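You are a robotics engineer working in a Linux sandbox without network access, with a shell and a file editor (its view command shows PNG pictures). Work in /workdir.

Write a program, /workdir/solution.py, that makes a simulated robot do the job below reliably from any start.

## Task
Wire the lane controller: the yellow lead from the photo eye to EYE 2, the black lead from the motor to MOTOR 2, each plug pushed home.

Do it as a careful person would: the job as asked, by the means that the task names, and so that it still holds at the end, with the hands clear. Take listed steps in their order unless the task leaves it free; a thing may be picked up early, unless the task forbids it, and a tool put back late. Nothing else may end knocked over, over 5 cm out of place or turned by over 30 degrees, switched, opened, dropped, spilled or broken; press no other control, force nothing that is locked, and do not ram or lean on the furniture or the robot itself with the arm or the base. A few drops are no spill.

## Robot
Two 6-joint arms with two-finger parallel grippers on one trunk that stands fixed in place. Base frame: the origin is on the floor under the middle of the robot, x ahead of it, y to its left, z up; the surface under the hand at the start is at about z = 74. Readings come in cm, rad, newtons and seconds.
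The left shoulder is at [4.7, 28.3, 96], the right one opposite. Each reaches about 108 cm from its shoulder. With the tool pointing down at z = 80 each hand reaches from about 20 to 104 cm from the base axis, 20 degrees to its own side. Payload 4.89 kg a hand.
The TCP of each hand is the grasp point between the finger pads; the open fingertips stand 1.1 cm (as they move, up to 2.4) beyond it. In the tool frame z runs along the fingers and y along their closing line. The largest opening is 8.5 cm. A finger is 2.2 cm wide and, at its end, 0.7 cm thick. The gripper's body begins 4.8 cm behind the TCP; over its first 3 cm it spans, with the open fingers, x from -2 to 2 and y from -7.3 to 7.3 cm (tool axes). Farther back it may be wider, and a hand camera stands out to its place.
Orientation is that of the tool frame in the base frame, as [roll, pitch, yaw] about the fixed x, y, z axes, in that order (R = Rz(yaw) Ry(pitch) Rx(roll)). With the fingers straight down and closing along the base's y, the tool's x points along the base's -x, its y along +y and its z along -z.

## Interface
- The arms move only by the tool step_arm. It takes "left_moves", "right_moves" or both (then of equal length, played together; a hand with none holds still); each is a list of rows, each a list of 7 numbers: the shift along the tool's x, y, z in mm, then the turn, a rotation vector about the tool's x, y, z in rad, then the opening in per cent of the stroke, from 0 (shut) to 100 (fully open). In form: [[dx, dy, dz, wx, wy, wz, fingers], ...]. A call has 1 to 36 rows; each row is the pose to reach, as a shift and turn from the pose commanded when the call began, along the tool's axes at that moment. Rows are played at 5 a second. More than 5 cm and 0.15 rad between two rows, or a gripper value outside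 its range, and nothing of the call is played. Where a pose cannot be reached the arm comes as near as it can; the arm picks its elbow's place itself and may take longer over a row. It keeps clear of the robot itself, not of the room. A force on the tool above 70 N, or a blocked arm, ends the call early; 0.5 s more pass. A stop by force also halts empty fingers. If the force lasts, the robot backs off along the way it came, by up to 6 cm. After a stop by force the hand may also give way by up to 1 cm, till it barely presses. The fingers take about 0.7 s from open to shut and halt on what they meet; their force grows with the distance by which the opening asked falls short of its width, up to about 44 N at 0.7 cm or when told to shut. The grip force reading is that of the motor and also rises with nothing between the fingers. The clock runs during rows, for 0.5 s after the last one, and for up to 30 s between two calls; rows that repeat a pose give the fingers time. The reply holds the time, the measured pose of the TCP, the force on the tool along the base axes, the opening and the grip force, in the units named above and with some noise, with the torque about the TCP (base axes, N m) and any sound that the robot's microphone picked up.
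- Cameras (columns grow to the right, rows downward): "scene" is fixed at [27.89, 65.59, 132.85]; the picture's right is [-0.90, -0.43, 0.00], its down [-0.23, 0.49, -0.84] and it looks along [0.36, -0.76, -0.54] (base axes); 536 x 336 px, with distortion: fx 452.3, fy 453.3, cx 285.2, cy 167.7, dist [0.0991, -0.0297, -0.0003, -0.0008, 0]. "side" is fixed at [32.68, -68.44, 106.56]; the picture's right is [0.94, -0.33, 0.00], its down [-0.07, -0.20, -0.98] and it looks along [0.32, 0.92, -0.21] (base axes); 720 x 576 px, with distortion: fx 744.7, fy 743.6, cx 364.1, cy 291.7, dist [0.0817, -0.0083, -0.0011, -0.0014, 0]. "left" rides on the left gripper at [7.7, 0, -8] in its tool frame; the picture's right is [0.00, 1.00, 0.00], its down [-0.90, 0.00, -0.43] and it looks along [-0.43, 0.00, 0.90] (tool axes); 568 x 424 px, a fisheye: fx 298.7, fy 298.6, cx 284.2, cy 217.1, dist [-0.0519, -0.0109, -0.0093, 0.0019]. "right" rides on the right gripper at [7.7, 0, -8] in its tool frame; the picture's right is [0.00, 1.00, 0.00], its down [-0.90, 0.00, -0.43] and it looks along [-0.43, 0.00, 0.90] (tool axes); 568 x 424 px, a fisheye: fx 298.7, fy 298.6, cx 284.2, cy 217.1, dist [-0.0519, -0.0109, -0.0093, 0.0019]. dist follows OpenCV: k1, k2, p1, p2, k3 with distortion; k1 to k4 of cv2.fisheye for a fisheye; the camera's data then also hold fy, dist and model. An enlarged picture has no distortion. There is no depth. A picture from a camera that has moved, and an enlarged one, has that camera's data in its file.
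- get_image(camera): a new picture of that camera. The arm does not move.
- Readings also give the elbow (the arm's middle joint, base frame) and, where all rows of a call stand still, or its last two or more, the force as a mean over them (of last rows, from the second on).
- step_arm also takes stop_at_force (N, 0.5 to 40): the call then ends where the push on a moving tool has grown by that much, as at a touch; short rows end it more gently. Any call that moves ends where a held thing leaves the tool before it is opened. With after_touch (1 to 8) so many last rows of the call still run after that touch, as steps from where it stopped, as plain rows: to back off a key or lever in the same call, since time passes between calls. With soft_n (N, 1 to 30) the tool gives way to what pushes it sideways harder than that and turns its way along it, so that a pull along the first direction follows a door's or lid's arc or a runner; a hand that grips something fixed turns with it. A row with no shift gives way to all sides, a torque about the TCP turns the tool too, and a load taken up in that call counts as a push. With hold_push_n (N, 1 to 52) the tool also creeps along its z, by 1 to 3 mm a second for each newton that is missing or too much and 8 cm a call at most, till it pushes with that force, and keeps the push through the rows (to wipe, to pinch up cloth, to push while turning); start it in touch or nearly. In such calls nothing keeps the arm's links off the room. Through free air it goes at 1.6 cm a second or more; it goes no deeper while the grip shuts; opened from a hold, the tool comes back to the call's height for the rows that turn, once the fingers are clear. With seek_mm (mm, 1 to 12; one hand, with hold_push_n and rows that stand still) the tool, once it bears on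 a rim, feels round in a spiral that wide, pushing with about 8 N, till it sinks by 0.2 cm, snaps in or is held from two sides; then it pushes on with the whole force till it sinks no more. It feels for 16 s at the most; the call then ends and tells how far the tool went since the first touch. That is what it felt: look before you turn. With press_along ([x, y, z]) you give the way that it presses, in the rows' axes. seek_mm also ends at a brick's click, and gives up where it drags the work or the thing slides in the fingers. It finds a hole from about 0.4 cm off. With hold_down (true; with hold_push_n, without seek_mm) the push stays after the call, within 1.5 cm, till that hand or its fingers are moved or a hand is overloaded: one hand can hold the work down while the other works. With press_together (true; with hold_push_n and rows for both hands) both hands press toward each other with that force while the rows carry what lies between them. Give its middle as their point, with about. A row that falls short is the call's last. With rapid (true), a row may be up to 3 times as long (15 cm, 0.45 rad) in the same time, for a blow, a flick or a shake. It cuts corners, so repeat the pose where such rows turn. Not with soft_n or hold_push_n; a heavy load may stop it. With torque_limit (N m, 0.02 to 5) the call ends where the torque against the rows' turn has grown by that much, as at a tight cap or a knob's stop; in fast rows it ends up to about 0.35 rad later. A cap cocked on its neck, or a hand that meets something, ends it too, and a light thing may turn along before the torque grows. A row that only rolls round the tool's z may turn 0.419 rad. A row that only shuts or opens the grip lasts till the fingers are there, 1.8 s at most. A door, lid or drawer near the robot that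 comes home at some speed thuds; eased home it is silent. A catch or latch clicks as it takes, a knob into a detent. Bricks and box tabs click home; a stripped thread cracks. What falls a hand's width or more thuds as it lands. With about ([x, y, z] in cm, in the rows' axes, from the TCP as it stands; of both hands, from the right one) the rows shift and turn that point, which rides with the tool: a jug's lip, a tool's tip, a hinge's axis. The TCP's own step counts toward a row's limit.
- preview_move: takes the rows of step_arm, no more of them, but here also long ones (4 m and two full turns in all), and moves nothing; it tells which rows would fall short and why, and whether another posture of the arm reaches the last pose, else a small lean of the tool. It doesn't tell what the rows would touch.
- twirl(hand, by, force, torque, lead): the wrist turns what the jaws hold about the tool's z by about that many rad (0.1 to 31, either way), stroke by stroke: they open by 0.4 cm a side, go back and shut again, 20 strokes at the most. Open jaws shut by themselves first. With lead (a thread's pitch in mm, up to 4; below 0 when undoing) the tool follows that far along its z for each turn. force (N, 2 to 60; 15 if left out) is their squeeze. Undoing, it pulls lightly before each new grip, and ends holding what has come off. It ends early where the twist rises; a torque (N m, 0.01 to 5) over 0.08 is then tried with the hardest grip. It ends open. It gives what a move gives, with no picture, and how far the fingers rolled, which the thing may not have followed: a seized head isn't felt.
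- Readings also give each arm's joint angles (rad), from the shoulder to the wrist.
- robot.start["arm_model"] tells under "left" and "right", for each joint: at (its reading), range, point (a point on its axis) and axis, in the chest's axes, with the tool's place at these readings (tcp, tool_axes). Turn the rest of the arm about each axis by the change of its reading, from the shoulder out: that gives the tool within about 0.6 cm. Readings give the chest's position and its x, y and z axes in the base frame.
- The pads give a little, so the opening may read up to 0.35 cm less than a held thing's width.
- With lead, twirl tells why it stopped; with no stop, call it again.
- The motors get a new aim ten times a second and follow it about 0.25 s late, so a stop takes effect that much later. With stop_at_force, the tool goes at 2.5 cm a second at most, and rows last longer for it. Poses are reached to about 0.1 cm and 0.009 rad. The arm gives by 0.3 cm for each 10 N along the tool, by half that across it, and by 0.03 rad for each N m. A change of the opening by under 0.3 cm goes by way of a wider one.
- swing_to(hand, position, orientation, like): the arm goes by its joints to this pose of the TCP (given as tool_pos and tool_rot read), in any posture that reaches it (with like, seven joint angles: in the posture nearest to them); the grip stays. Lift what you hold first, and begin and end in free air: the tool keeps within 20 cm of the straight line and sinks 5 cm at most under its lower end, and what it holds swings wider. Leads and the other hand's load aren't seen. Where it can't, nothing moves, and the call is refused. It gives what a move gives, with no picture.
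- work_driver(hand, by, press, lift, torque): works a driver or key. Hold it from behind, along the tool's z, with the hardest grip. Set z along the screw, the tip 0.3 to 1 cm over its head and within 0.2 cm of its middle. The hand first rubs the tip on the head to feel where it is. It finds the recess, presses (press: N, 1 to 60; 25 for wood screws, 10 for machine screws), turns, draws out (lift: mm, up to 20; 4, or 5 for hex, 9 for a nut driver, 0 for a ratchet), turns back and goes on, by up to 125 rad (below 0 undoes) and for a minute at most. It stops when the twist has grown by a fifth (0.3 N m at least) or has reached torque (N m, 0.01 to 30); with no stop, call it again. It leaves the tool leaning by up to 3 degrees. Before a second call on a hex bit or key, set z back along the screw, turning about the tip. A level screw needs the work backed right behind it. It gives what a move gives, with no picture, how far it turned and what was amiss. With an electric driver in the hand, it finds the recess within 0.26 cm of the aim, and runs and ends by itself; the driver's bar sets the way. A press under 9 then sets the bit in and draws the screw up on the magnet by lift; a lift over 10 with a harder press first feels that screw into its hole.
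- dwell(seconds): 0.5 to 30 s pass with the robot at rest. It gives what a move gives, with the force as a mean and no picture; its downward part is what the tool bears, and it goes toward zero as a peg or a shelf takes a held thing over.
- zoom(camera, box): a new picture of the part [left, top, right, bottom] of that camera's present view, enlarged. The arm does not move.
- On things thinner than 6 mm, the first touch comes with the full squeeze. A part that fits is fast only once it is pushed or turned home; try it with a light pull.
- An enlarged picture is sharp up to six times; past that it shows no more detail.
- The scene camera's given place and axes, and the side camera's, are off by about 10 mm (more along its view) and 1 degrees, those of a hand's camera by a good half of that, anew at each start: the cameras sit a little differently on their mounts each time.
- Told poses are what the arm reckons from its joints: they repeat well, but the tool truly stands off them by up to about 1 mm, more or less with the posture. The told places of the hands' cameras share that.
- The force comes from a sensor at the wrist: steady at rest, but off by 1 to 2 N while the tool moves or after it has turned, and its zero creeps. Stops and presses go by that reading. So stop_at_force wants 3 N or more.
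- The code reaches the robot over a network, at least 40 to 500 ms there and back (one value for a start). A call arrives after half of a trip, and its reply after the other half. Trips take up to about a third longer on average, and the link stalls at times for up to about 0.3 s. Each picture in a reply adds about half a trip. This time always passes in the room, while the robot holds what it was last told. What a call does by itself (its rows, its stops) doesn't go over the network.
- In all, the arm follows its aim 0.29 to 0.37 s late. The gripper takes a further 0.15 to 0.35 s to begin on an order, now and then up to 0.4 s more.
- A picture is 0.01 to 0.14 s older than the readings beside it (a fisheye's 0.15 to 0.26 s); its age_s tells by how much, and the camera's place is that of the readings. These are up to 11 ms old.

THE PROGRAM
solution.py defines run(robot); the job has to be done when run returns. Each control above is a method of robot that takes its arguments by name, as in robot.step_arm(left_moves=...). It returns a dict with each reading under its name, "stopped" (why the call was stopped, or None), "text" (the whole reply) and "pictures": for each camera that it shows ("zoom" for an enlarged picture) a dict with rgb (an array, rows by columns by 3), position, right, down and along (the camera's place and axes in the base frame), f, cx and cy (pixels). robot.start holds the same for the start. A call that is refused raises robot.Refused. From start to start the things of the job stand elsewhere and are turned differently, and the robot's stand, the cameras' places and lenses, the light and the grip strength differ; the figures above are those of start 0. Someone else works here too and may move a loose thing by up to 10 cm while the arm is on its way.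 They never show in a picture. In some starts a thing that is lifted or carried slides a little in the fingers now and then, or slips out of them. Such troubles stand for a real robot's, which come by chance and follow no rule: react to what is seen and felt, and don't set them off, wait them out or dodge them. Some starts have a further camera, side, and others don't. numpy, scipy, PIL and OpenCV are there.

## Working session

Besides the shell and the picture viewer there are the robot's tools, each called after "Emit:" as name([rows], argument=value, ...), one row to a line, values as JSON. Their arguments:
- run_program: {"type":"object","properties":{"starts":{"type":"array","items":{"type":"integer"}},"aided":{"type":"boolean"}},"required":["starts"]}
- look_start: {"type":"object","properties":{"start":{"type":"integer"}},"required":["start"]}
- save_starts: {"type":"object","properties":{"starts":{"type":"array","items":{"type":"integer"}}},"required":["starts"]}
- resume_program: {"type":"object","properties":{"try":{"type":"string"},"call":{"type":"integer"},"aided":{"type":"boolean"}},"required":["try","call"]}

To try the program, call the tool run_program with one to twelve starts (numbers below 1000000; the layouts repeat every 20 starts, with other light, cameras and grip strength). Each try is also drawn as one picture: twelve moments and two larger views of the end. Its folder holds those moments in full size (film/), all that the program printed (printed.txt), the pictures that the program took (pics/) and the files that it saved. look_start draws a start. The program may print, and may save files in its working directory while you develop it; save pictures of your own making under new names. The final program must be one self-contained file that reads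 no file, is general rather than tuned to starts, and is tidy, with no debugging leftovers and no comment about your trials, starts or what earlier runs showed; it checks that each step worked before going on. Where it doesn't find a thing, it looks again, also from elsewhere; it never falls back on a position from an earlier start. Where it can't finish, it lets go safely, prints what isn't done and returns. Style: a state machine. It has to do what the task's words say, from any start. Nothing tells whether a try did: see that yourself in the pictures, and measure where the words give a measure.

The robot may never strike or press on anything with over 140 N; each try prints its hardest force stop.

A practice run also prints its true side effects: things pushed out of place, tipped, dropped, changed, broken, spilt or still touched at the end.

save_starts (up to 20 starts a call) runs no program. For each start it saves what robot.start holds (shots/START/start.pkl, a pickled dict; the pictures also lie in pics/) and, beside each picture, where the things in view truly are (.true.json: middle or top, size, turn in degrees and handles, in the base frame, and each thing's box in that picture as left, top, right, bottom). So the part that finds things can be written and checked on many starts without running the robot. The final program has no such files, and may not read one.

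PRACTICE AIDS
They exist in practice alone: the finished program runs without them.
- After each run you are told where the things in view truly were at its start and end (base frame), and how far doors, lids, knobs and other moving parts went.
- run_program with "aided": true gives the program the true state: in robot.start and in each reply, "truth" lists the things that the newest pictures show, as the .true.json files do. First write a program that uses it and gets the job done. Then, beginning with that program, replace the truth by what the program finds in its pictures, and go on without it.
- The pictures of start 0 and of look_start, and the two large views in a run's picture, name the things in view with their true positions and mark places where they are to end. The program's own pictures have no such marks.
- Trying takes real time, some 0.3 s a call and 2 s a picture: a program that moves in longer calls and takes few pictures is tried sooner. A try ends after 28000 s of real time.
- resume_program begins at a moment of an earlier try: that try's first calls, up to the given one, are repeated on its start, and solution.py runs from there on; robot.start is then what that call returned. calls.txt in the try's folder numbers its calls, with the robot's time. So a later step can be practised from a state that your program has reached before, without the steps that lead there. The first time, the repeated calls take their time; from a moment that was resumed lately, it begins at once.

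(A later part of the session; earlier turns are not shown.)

Emit:
run_program(starts=[12010,12011,12012,12013,12014,12015,12016,12017,12018,12019])

```text
start 12010: the program ran to its end; ended at 203 s after 138 calls; force stops 0; side effects: none; picture: runs/038_start12010/film.png
truly, at the start (base frame, cm): yellow lead middle [49.8, 14.4, 74.3]; yellow plug middle [57.6, 24.5, 74.8], turned -77.0 degrees; yellow plug middle [61.3, 8.9, 74.8], turned -77.0 degrees; black lead middle [55.4, -11.5, 74.3]; black plug middle [67.1, -18.0, 74.8], turned -77.0 degrees; black plug middle [63.1, -0.5, 74.8], turned -77.0 degrees
truly, at the end (base frame, cm): yellow lead middle [63.4, 18.8, 76.5]; yellow plug middle [72.5, 29.0, 78.0], turned -90.0 degrees; yellow plug middle [72.5, 8.5, 78.0], turned -90.0 degrees; black lead middle [62.5, -11.9, 76.0]; black plug middle [72.4, -20.0, 78.0], turned -90.0 degrees; black plug middle [72.4, -3.8, 78.0], turned -90.0 degrees
socket of the photo eye at [73.97 29.02 78.03], heading 0.3 deg
socket of EYE 2 at [74.02  8.47 78.03], heading 0.1 deg
yellow plug for the photo eye at [57.56 24.48 74.79], heading 13 deg
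pushed with 27 N to -0.02 cm from home, and it snapped in
the plug in the photo eye stands 0.01 cm from home
yellow plug for EYE 2 at [61.75  9.47 74.78], heading -32 deg
pushed with 26 N to 0.00 cm from home, and it snapped in
the plug in EYE 2 stands -0.02 cm from home
socket of the motor at [ 74.15 -20.14  77.89], heading -0.0 deg
socket of MOTOR 2 at [74.06 -3.96 77.97], heading 0.0 deg
black plug for the motor at [ 67.33 -18.13  74.65], heading 13 deg
pushed with 22 N to -0.03 cm from home, and it snapped in
the plug in the motor stands 0.03 cm from home
black plug for MOTOR 2 at [63.29 -0.67 74.76], heading 16 deg
pushed with 26 N to -0.13 cm from home, and it snapped in
the plug in MOTOR 2 stands -0.04 cm from home
the plug in the motor stands -0.00 cm from home
the plug in the photo eye stands -0.02 cm from home
the plug in EYE 2 stands -0.01 cm from home
yellow plug in the photo eye: home
yellow plug in EYE 2: home
black plug in the motor: home
black plug in MOTOR 2: home

start 12011: the program ran to its end; ended at 246 s after 150 calls; force stops 0; side effects: none; picture: runs/038_start12011/film.png
truly, at the start (base frame, cm): yellow lead middle [58.7, 9.2, 74.4]; yellow plug middle [62.4, 21.4, 74.8], turned -55.0 degrees; yellow plug middle [71.3, 8.3, 74.9], turned -55.0 degrees; black lead middle [61.1, -3.6, 74.4]; black plug middle [68.5, -14.7, 74.8], turned -105.0 degrees; black plug middle [73.0, 2.6, 74.8], turned -104.0 degrees
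truly, at the end (base frame, cm): yellow lead middle [68.4, 13.7, 76.3]; yellow plug middle [77.5, 24.0, 78.0], turned -90.0 degrees; yellow plug middle [77.5, 3.5, 78.0], turned -90.0 degrees; black lead middle [67.5, -16.9, 76.0]; black plug middle [77.4, -25.0, 78.0], turned -90.0 degrees; black plug middle [77.4, -8.8, 78.0], turned -90.0 degrees
socket of the photo eye at [79.08 23.9  77.95], heading 0.0 deg
socket of EYE 2 at [79.04  3.43 77.97], heading 0.0 deg
yellow plug for the photo eye at [62.42 21.29 74.72], heading 34 deg
pushed with 23 N to -0.15 cm from home, and it snapped in
the plug in the photo eye stands 0.07 cm from home
yellow plug for EYE 2 at [73.04  7.61 74.73], heading 11 deg
pushed with 22 N to -0.15 cm from home, and it snapped in
the plug in EYE 2 stands -0.00 cm from home
socket of the motor at [ 79.12 -24.9   77.91], heading -0.1 deg
socket of MOTOR 2 at [79.09 -8.68 77.92], heading -0.1 deg
black plug for the motor at [ 68.67 -14.42  74.68], heading -28 deg
pushed with 23 N to -0.16 cm from home, and it snapped in
the plug in the motor stands -0.04 cm from home
black plug for MOTOR 2 at [69.78  7.01 74.71], heading 69 deg
drawing the black lead into the open
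black plug for MOTOR 2 at [ 69.35 -10.    74.69], heading 15 deg
pushed with 24 N to -0.15 cm from home, and it snapped in
the plug in MOTOR 2 stands -0.01 cm from home
the plug in the motor stands 0.00 cm from home
the plug in the photo eye stands 0.06 cm from home
the plug in EYE 2 stands -0.01 cm from home
yellow plug in the photo eye: home
yellow plug in EYE 2: home
black plug in the motor: home
black plug in MOTOR 2: home

start 12012: the program ran to its end; ended at 204 s after 138 calls; force stops 0; side effects: none; picture: runs/038_start12012/film.png
truly, at the start (base frame, cm): yellow lead middle [55.5, 19.1, 74.3]; yellow plug middle [68.2, 20.4, 74.8], turned -123.0 degrees; yellow plug middle [59.5, 7.0, 74.8], turned -123.0 degrees; black lead middle [56.6, -16.3, 74.3]; black plug middle [64.2, -27.3, 74.8], turned -103.0 degrees; black plug middle [68.3, -9.8, 74.8], turned -103.0 degrees
truly, at the end (base frame, cm): yellow lead middle [68.4, 13.7, 76.4]; yellow plug middle [77.6, 24.0, 78.0], turned -90.0 degrees; yellow plug middle [77.5, 3.5, 78.0], turned -90.0 degrees; black lead middle [67.5, -16.9, 76.0]; black plug middle [77.4, -25.0, 78.0], turned -90.0 degrees; black plug middle [77.4, -8.8, 78.0], turned -90.0 degrees
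socket of the photo eye at [78.94 23.95 78.11], heading 0.0 deg
socket of EYE 2 at [78.91  3.45 78.12], heading -0.0 deg
yellow plug for the photo eye at [68.05 20.39 74.88], heading -33 deg
pushed with 24 N to -0.05 cm from home, and it snapped in
the plug in the photo eye stands -0.02 cm from home
yellow plug for EYE 2 at [59.6   6.93 74.91], heading -49 deg
pushed with 22 N to -0.11 cm from home, and it snapped in
the plug in EYE 2 stands -0.06 cm from home
socket of the motor at [ 78.94 -25.11  77.82], heading 0.0 deg
socket of MOTOR 2 at [78.91 -8.9  77.83], heading 0.0 deg
black plug for the motor at [ 64.22 -27.4   74.59], heading -13 deg
pushed with 23 N to 0.01 cm from home, and it snapped in
the plug in the motor stands 0.00 cm from home
black plug for MOTOR 2 at [68.44 -9.86 74.61], heading -3 deg
pushed with 26 N to -0.02 cm from home, and it snapped in
the plug in MOTOR 2 stands -0.03 cm from home
the plug in the motor stands -0.02 cm from home
the plug in the photo eye stands 0.01 cm from home
the plug in EYE 2 stands -0.02 cm from home
yellow plug in the photo eye: home
yellow plug in EYE 2: home
black plug in the motor: home
black plug in MOTOR 2: home

start 12013: the program ran to its end; ended at 238 s after 150 calls; force stops 0; side effects: none; picture: runs/038_start12013/film.png
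truly, at the start (base frame, cm): yellow lead middle [71.0, 13.2, 74.3]; yellow plug middle [82.7, 18.3, 74.8], turned -105.0 degrees; yellow plug middle [78.5, 2.9, 74.8], turned -105.0 degrees; black lead middle [63.7, -9.3, 74.3]; black plug middle [76.5, -13.2, 74.8], turned -65.0 degrees; black plug middle [69.0, 3.1, 74.8], turned -65.0 degrees
truly, at the end (base frame, cm): yellow lead middle [73.4, 13.7, 76.5]; yellow plug middle [82.5, 24.0, 78.0], turned -90.0 degrees; yellow plug middle [82.5, 3.5, 78.0], turned -90.0 degrees; black lead middle [72.5, -16.9, 76.0]; black plug middle [82.4, -25.0, 78.0], turned -90.0 degrees; black plug middle [82.4, -8.8, 78.0], turned -90.0 degrees
socket of the photo eye at [84.09 23.9  78.03], heading 0.1 deg
socket of EYE 2 at [84.04  3.41 78.07], heading 0.0 deg
yellow plug for the photo eye at [82.78 18.24 74.84], heading -15 deg
drawing the yellow lead into the open
yellow plug for the photo eye at [73.32 23.26 74.82], heading -11 deg
pushed with 25 N to 0.01 cm from home, and it snapped in
the plug in the photo eye stands 0.05 cm from home
yellow plug for EYE 2 at [75.59  6.52 74.83], heading -13 deg
pushed with 24 N to -0.04 cm from home, and it snapped in
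the plug in EYE 2 stands 0.03 cm from home
socket of the motor at [ 84.16 -25.09  77.92], heading 0.0 deg
socket of MOTOR 2 at [84.13 -8.9  77.93], heading 0.0 deg
black plug for the motor at [ 76.81 -13.29  74.68], heading 25 deg
pushed with 27 N to -0.06 cm from home, and it snapped in
the plug in the motor stands -0.03 cm from home
black plug for MOTOR 2 at [69.55  1.83 74.69], heading 59 deg
pushed with 27 N to -0.12 cm from home, and it snapped in
the plug in MOTOR 2 stands -0.06 cm from home
the plug in the motor stands -0.05 cm from home
the plug in the photo eye stands 0.02 cm from home
the plug in EYE 2 stands -0.00 cm from home
yellow plug in the photo eye: home
yellow plug in EYE 2: home
black plug in the motor: home
black plug in MOTOR 2: home

start 12014: the program ran to its end; ended at 229 s after 139 calls; force stops 0; side effects: none; picture: runs/038_start12014/film.png
truly, at the start (base frame, cm): yellow lead middle [52.6, 10.2, 74.3]; yellow plug middle [57.9, 21.8, 74.8], turned -63.0 degrees; yellow plug middle [65.1, 7.5, 74.8], turned -63.0 degrees; black lead middle [57.2, -10.0, 74.3]; black plug middle [64.8, -21.0, 74.8], turned -103.0 degrees; black plug middle [68.9, -3.5, 74.8], turned -103.0 degrees
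truly, at the end (base frame, cm): yellow lead middle [63.4, 23.7, 76.6]; yellow plug middle [72.5, 34.0, 78.0], turned -90.0 degrees; yellow plug middle [72.5, 13.5, 78.0], turned -90.0 degrees; black lead middle [62.5, -6.9, 76.0]; black plug middle [72.4, -15.0, 78.0], turned -90.0 degrees; black plug middle [72.4, 1.2, 78.0], turned -90.0 degrees
socket of the photo eye at [74.06 34.1  78.13], heading 0.0 deg
socket of EYE 2 at [74.01 13.58 78.13], heading -0.0 deg
yellow plug for the photo eye at [57.84 21.78 74.91], heading 27 deg
pushed with 24 N to 0.06 cm from home, and it snapped in
the plug in the photo eye stands 0.06 cm from home
yellow plug for EYE 2 at [64.27 10.29 74.9 ], heading -42 deg
pushed with 26 N to 0.00 cm from home, and it snapped in
the plug in EYE 2 stands 0.01 cm from home
socket of the motor at [ 73.99 -14.87  77.91], heading 0.0 deg
socket of MOTOR 2 at [73.88  1.31 78.  ], heading 0.1 deg
black plug for the motor at [ 64.83 -20.89  74.66], heading -14 deg
pushed with 26 N to -0.04 cm from home, and it snapped in
the plug in the motor stands -0.03 cm from home
black plug for MOTOR 2 at [68.86 -3.23 74.76], heading -24 deg
pushed with 28 N to -0.16 cm from home, and it snapped in
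the plug in MOTOR 2 stands -0.10 cm from home
the plug in the motor stands -0.03 cm from home
the plug in the photo eye stands 0.04 cm from home
the plug in EYE 2 stands -0.01 cm from home
yellow plug in the photo eye: home
yellow plug in EYE 2: home
black plug in the motor: home
black plug in MOTOR 2: home

start 12015: the program ran to its end; ended at 219 s after 139 calls; force stops 0; side effects: none; picture: runs/038_start12015/film.png
truly, at the start (base frame, cm): yellow lead middle [54.7, 16.9, 74.3]; yellow plug middle [67.0, 20.4, 74.8], turned -113.0 degrees; yellow plug middle [60.7, 5.7, 74.8], turned -113.0 degrees; black lead middle [51.9, -9.6, 74.3]; black plug middle [62.9, -17.3, 74.8], turned -83.0 degrees; black plug middle [60.7, 0.6, 74.8], turned -83.0 degrees
truly, at the end (base frame, cm): yellow lead middle [68.4, 13.7, 76.5]; yellow plug middle [77.5, 24.0, 78.0], turned -90.0 degrees; yellow plug middle [77.5, 3.5, 78.0], turned -90.0 degrees; black lead middle [67.5, -16.9, 76.0]; black plug middle [77.4, -25.0, 78.0], turned -90.0 degrees; black plug middle [77.4, -8.8, 78.0], turned -90.0 degrees
socket of the photo eye at [79.08 23.94 78.01], heading 0.3 deg
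socket of EYE 2 at [79.12  3.42 78.  ], heading 0.2 deg
yellow plug for the photo eye at [67.05 20.39 74.78], heading -23 deg
pushed with 25 N to -0.01 cm from home, and it snapped in
the plug in the photo eye stands 0.03 cm from home
yellow plug for EYE 2 at [61.21  5.65 74.75], heading -47 deg
pushed with 23 N to 0.08 cm from home, and it snapped in
the plug in EYE 2 stands 0.08 cm from home
socket of the motor at [ 79.06 -25.01  77.96], heading -0.1 deg
socket of MOTOR 2 at [79.09 -8.81 77.94], heading -0.0 deg
black plug for the motor at [ 63.08 -17.29  74.74], heading 7 deg
pushed with 24 N to -0.06 cm from home, and it snapped in
the plug in the motor stands -0.06 cm from home
black plug for MOTOR 2 at [61.48 -0.34 74.73], heading 58 deg
pushed with 26 N to -0.11 cm from home, and it snapped in
the plug in MOTOR 2 stands 0.01 cm from home
the plug in the motor stands -0.01 cm from home
the plug in the photo eye stands 0.06 cm from home
the plug in EYE 2 stands 0.05 cm from home
yellow plug in the photo eye: home
yellow plug in EYE 2: home
black plug in the motor: home
black plug in MOTOR 2: home

start 12016: the program ran to its end; ended at 255 s after 138 calls; force stops 0; side effects: none; picture: runs/038_start12016/film.png
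truly, at the start (base frame, cm): yellow lead middle [59.8, 16.6, 74.3]; yellow plug middle [70.7, 23.2, 74.8], turned -97.0 degrees; yellow plug middle [68.7, 7.4, 74.8], turned -97.0 degrees; black lead middle [52.1, -10.2, 74.3]; black plug middle [61.6, -19.6, 74.8], turned -92.0 degrees; black plug middle [62.3, -1.6, 74.8], turned -92.0 degrees
truly, at the end (base frame, cm): yellow lead middle [68.4, 13.7, 76.5]; yellow plug middle [77.5, 24.0, 78.0], turned -90.0 degrees; yellow plug middle [77.5, 3.5, 78.0], turned -90.0 degrees; black lead middle [67.5, -17.0, 76.0]; black plug middle [77.4, -25.0, 78.0], turned -90.0 degrees; black plug middle [77.4, -8.8, 78.0], turned -90.0 degrees
socket of the photo eye at [79.04 24.17 77.9 ], heading -0.0 deg
socket of EYE 2 at [79.05  3.7  77.92], heading 0.0 deg
yellow plug for the photo eye at [70.65 23.4  74.68], heading -7 deg
pushed with 25 N to -0.03 cm from home, and it snapped in
the plug in the photo eye stands 0.02 cm from home
yellow plug for EYE 2 at [68.73  7.59 74.69], heading -15 deg
pushed with 26 N to -0.05 cm from home, and it snapped in
the plug in EYE 2 stands 0.01 cm from home
socket of the motor at [ 79.12 -24.82  77.97], heading -0.2 deg
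socket of MOTOR 2 at [79.06 -8.6  78.03], heading -0.2 deg
black plug for the motor at [ 61.84 -19.45  74.75], heading -2 deg
pushed with 23 N to -0.01 cm from home, and it snapped in
the plug in the motor stands -0.01 cm from home
black plug for MOTOR 2 at [63.04 -2.11 74.81], heading 46 deg
pushed with 24 N to -0.08 cm from home, and it snapped in
the plug in MOTOR 2 stands -0.01 cm from home
the plug in the motor stands -0.02 cm from home
the plug in the photo eye stands 0.01 cm from home
the plug in EYE 2 stands -0.03 cm from home
yellow plug in the photo eye: home
yellow plug in EYE 2: home
black plug in the motor: home
black plug in MOTOR 2: home

start 12017: the program ran to its end; ended at 208 s after 138 calls; force stops 0; side effects: none; picture: runs/038_start12017/film.png
truly, at the start (base frame, cm): yellow lead middle [49.2, 17.6, 74.3]; yellow plug middle [61.4, 21.4, 74.8], turned -112.0 degrees; yellow plug middle [55.5, 6.5, 74.8], turned -112.0 degrees; black lead middle [54.0, -4.9, 74.3]; black plug middle [61.6, -15.9, 74.8], turned -103.0 degrees; black plug middle [65.7, 1.6, 74.8], turned -103.0 degrees
truly, at the end (base frame, cm): yellow lead middle [63.4, 18.7, 76.4]; yellow plug middle [72.5, 29.0, 78.0], turned -90.0 degrees; yellow plug middle [72.5, 8.5, 78.0], turned -90.0 degrees; black lead middle [62.5, -11.9, 76.0]; black plug middle [72.4, -20.0, 78.0], turned -90.0 degrees; black plug middle [72.4, -3.8, 78.0], turned -90.0 degrees
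socket of the photo eye at [73.98 28.91 78.1 ], heading 0.1 deg
socket of EYE 2 at [73.94  8.42 78.13], heading 0.0 deg
yellow plug for the photo eye at [61.34 21.3  74.85], heading -22 deg
pushed with 24 N to -0.08 cm from home, and it snapped in
the plug in the photo eye stands -0.02 cm from home
yellow plug for EYE 2 at [56.04  6.92 74.87], heading -60 deg
pushed with 24 N to -0.17 cm from home, and it snapped in
the plug in EYE 2 stands -0.01 cm from home
socket of the motor at [ 74.04 -20.11  77.92], heading 0.1 deg
socket of MOTOR 2 at [74.06 -3.94 77.92], heading -0.0 deg
black plug for the motor at [ 61.8  -16.07  74.69], heading -13 deg
pushed with 24 N to -0.06 cm from home, and it snapped in
the plug in the motor stands 0.02 cm from home
black plug for MOTOR 2 at [66.07  1.02 74.71], heading 15 deg
pushed with 22 N to -0.02 cm from home, and it snapped in
the plug in MOTOR 2 stands 0.03 cm from home
the plug in the motor stands 0.00 cm from home
the plug in the photo eye stands 0.02 cm from home
the plug in EYE 2 stands -0.02 cm from home
yellow plug in the photo eye: home
yellow plug in EYE 2: home
black plug in the motor: home
black plug in MOTOR 2: home

start 12018: the program ran to its end; ended at 205 s after 139 calls; force stops 0; side effects: none; picture: runs/038_start12018/film.png
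truly, at the start (base frame, cm): yellow lead middle [63.8, 27.7, 74.3]; yellow plug middle [76.4, 29.9, 74.8], turned -119.0 degrees; yellow plug middle [68.6, 15.9, 74.8], turned -119.0 degrees; black lead middle [61.3, -11.6, 74.3]; black plug middle [73.8, -16.4, 74.8], turned -69.0 degrees; black plug middle [67.3, 0.4, 74.8], turned -69.0 degrees
truly, at the end (base frame, cm): yellow lead middle [68.4, 23.7, 76.5]; yellow plug middle [77.5, 34.0, 78.0], turned -90.0 degrees; yellow plug middle [77.5, 13.5, 78.0], turned -90.0 degrees; black lead middle [67.5, -6.9, 76.0]; black plug middle [77.4, -15.0, 78.0], turned -90.0 degrees; black plug middle [77.4, 1.2, 78.0], turned -90.0 degrees
socket of the photo eye at [79.05 33.92 78.07], heading 0.3 deg
socket of EYE 2 at [79.03 13.4  78.1 ], heading 0.2 deg
yellow plug for the photo eye at [76.31 29.89 74.88], heading -29 deg
pushed with 25 N to -0.09 cm from home, and it snapped in
the plug in the photo eye stands -0.01 cm from home
yellow plug for EYE 2 at [68.49 15.93 74.87], heading -18 deg
pushed with 24 N to -0.07 cm from home, and it snapped in
the plug in EYE 2 stands -0.04 cm from home
socket of the motor at [ 79.13 -15.1   77.97], heading -0.0 deg
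socket of MOTOR 2 at [79.13  1.11 77.98], heading 0.0 deg
black plug for the motor at [ 74.08 -16.52  74.72], heading 21 deg
pushed with 26 N to -0.04 cm from home, and it snapped in
the plug in the motor stands -0.02 cm from home
black plug for MOTOR 2 at [67.53  0.52 74.76], heading 3 deg
pushed with 24 N to -0.05 cm from home, and it snapped in
the plug in MOTOR 2 stands -0.02 cm from home
the plug in the motor stands -0.00 cm from home
the plug in the photo eye stands 0.01 cm from home
the plug in EYE 2 stands -0.02 cm from home
yellow plug in the photo eye: home
yellow plug in EYE 2: home
black plug in the motor: home
black plug in MOTOR 2: home

start 12019: the program ran to its end; ended at 215 s after 139 calls; force stops 0; side effects: none; picture: runs/038_start12019/film.png
truly, at the start (base frame, cm): yellow lead middle [48.1, 11.5, 74.3]; yellow plug middle [60.8, 13.1, 74.8], turned -122.0 degrees; yellow plug middle [52.3, -0.5, 74.8], turned -122.0 degrees; black lead middle [54.7, -19.2, 74.3]; black plug middle [61.4, -30.8, 74.8], turned -108.0 degrees; black plug middle [67.0, -13.7, 74.8], turned -108.0 degrees
truly, at the end (base frame, cm): yellow lead middle [63.4, 8.7, 76.6]; yellow plug middle [72.5, 19.0, 78.0], turned -90.0 degrees; yellow plug middle [72.5, -1.5, 78.0], turned -90.0 degrees; black lead middle [62.5, -21.9, 76.0]; black plug middle [72.4, -30.0, 78.0], turned -90.0 degrees; black plug middle [72.4, -13.8, 78.0], turned -90.0 degrees
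socket of the photo eye at [74.   19.2  77.99], heading 0.1 deg
socket of EYE 2 at [74.03 -1.27 77.98], heading 0.0 deg
yellow plug for the photo eye at [60.79 13.3  74.75], heading -32 deg
pushed with 25 N to -0.01 cm from home, and it snapped in
the plug in the photo eye stands 0.01 cm from home
yellow plug for EYE 2 at [52.83 -0.15 74.76], heading -64 deg
pushed with 24 N to -0.05 cm from home, and it snapped in
the plug in EYE 2 stands -0.00 cm from home
socket of the motor at [ 74.   -29.82  78.05], heading -0.1 deg
socket of MOTOR 2 at [ 74.01 -13.58  78.05], heading 0.0 deg
black plug for the motor at [ 61.59 -30.71  74.83], heading -18 deg
pushed with 26 N to -0.12 cm from home, and it snapped in
the plug in the motor stands -0.05 cm from home
black plug for MOTOR 2 at [ 67.1  -13.67  74.82], heading -11 deg
pushed with 24 N to -0.03 cm from home, and it snapped in
the plug in MOTOR 2 stands -0.05 cm from home
the plug in the motor stands -0.07 cm from home
the plug in the photo eye stands 0.00 cm from home
the plug in EYE 2 stands 0.02 cm from home
yellow plug in the photo eye: home
yellow plug in EYE 2: home
black plug in the motor: home
black plug in MOTOR 2: home
```

```bash
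cd /workdir && md5sum solution.py main_v9.py && python3 -m py_compile solution.py && wc -l solution.py && grep -nE "open\(|pickle|truth|np\.load|imwrite|imread" solution.py | head; sed -n 1,40p solution.py
```

```text
48720cd5e44437449ba43bd7d3c5f418  solution.py
48720cd5e44437449ba43bd7d3c5f418  main_v9.py
1242 solution.py
"""Wire the lane controller: yellow lead from the photo eye to EYE 2, black lead from the motor to MOTOR 2.

The left hand plugs in the yellow lead, then the right hand the black one.  Each hand works with its
own camera, whose mount it calibrates on the socket plates.  Lengths are in cm, angles in rad.
"""
import itertools
from dataclasses import dataclass

import cv2
import numpy as np
from scipy import ndimage
from scipy.optimize import least_squares
from scipy.spatial.transform import Rotation

DEG = np.pi / 180
UP = np.array([0.0, 0.0, 1.0])

# The parts.  A plug's frame is in the middle of its body, x toward its tip.  A socket's frame is in
# the middle of its plate, x into the hole, z up.
BENCH_GUESS = 74.0
MAT_COLOUR = np.array([139.0, 157.0, 129.0])
SOCKET_HEIGHT = 4.0
PLATE_SIZE = 2.4
BODY = np.array([1.5, 0.9, 0.8])
BODY_ROUNDING = 0.3
BOOT_LENGTH, BOOT_RADII = 1.2, (0.54, 0.32)
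CABLE_LENGTH, CABLE_RADIUS = 32.0, 0.22
TIP_LENGTH = {"yellow": 1.3, "black": 0.95}
HOLE_SIZE = {"yellow": (1.3, 0.92), "black": (0.6, 0.6)}

# The gripper and the way it holds a plug.
STROKE = 8.5
FINGER_REACH, FINGER_HALF = 2.38, 1.1
GRIP_TILT = 15 * DEG
BENCH_GAP, FACE_GAP = 0.3, 0.4
ARM_GIVE = 0.03  # cm for each N
FEELING_FORCE, SEATING_FORCE = 16.0, 26.0
STAGING_GAP = 7.5
CABLE_OPENING = 2.6
```

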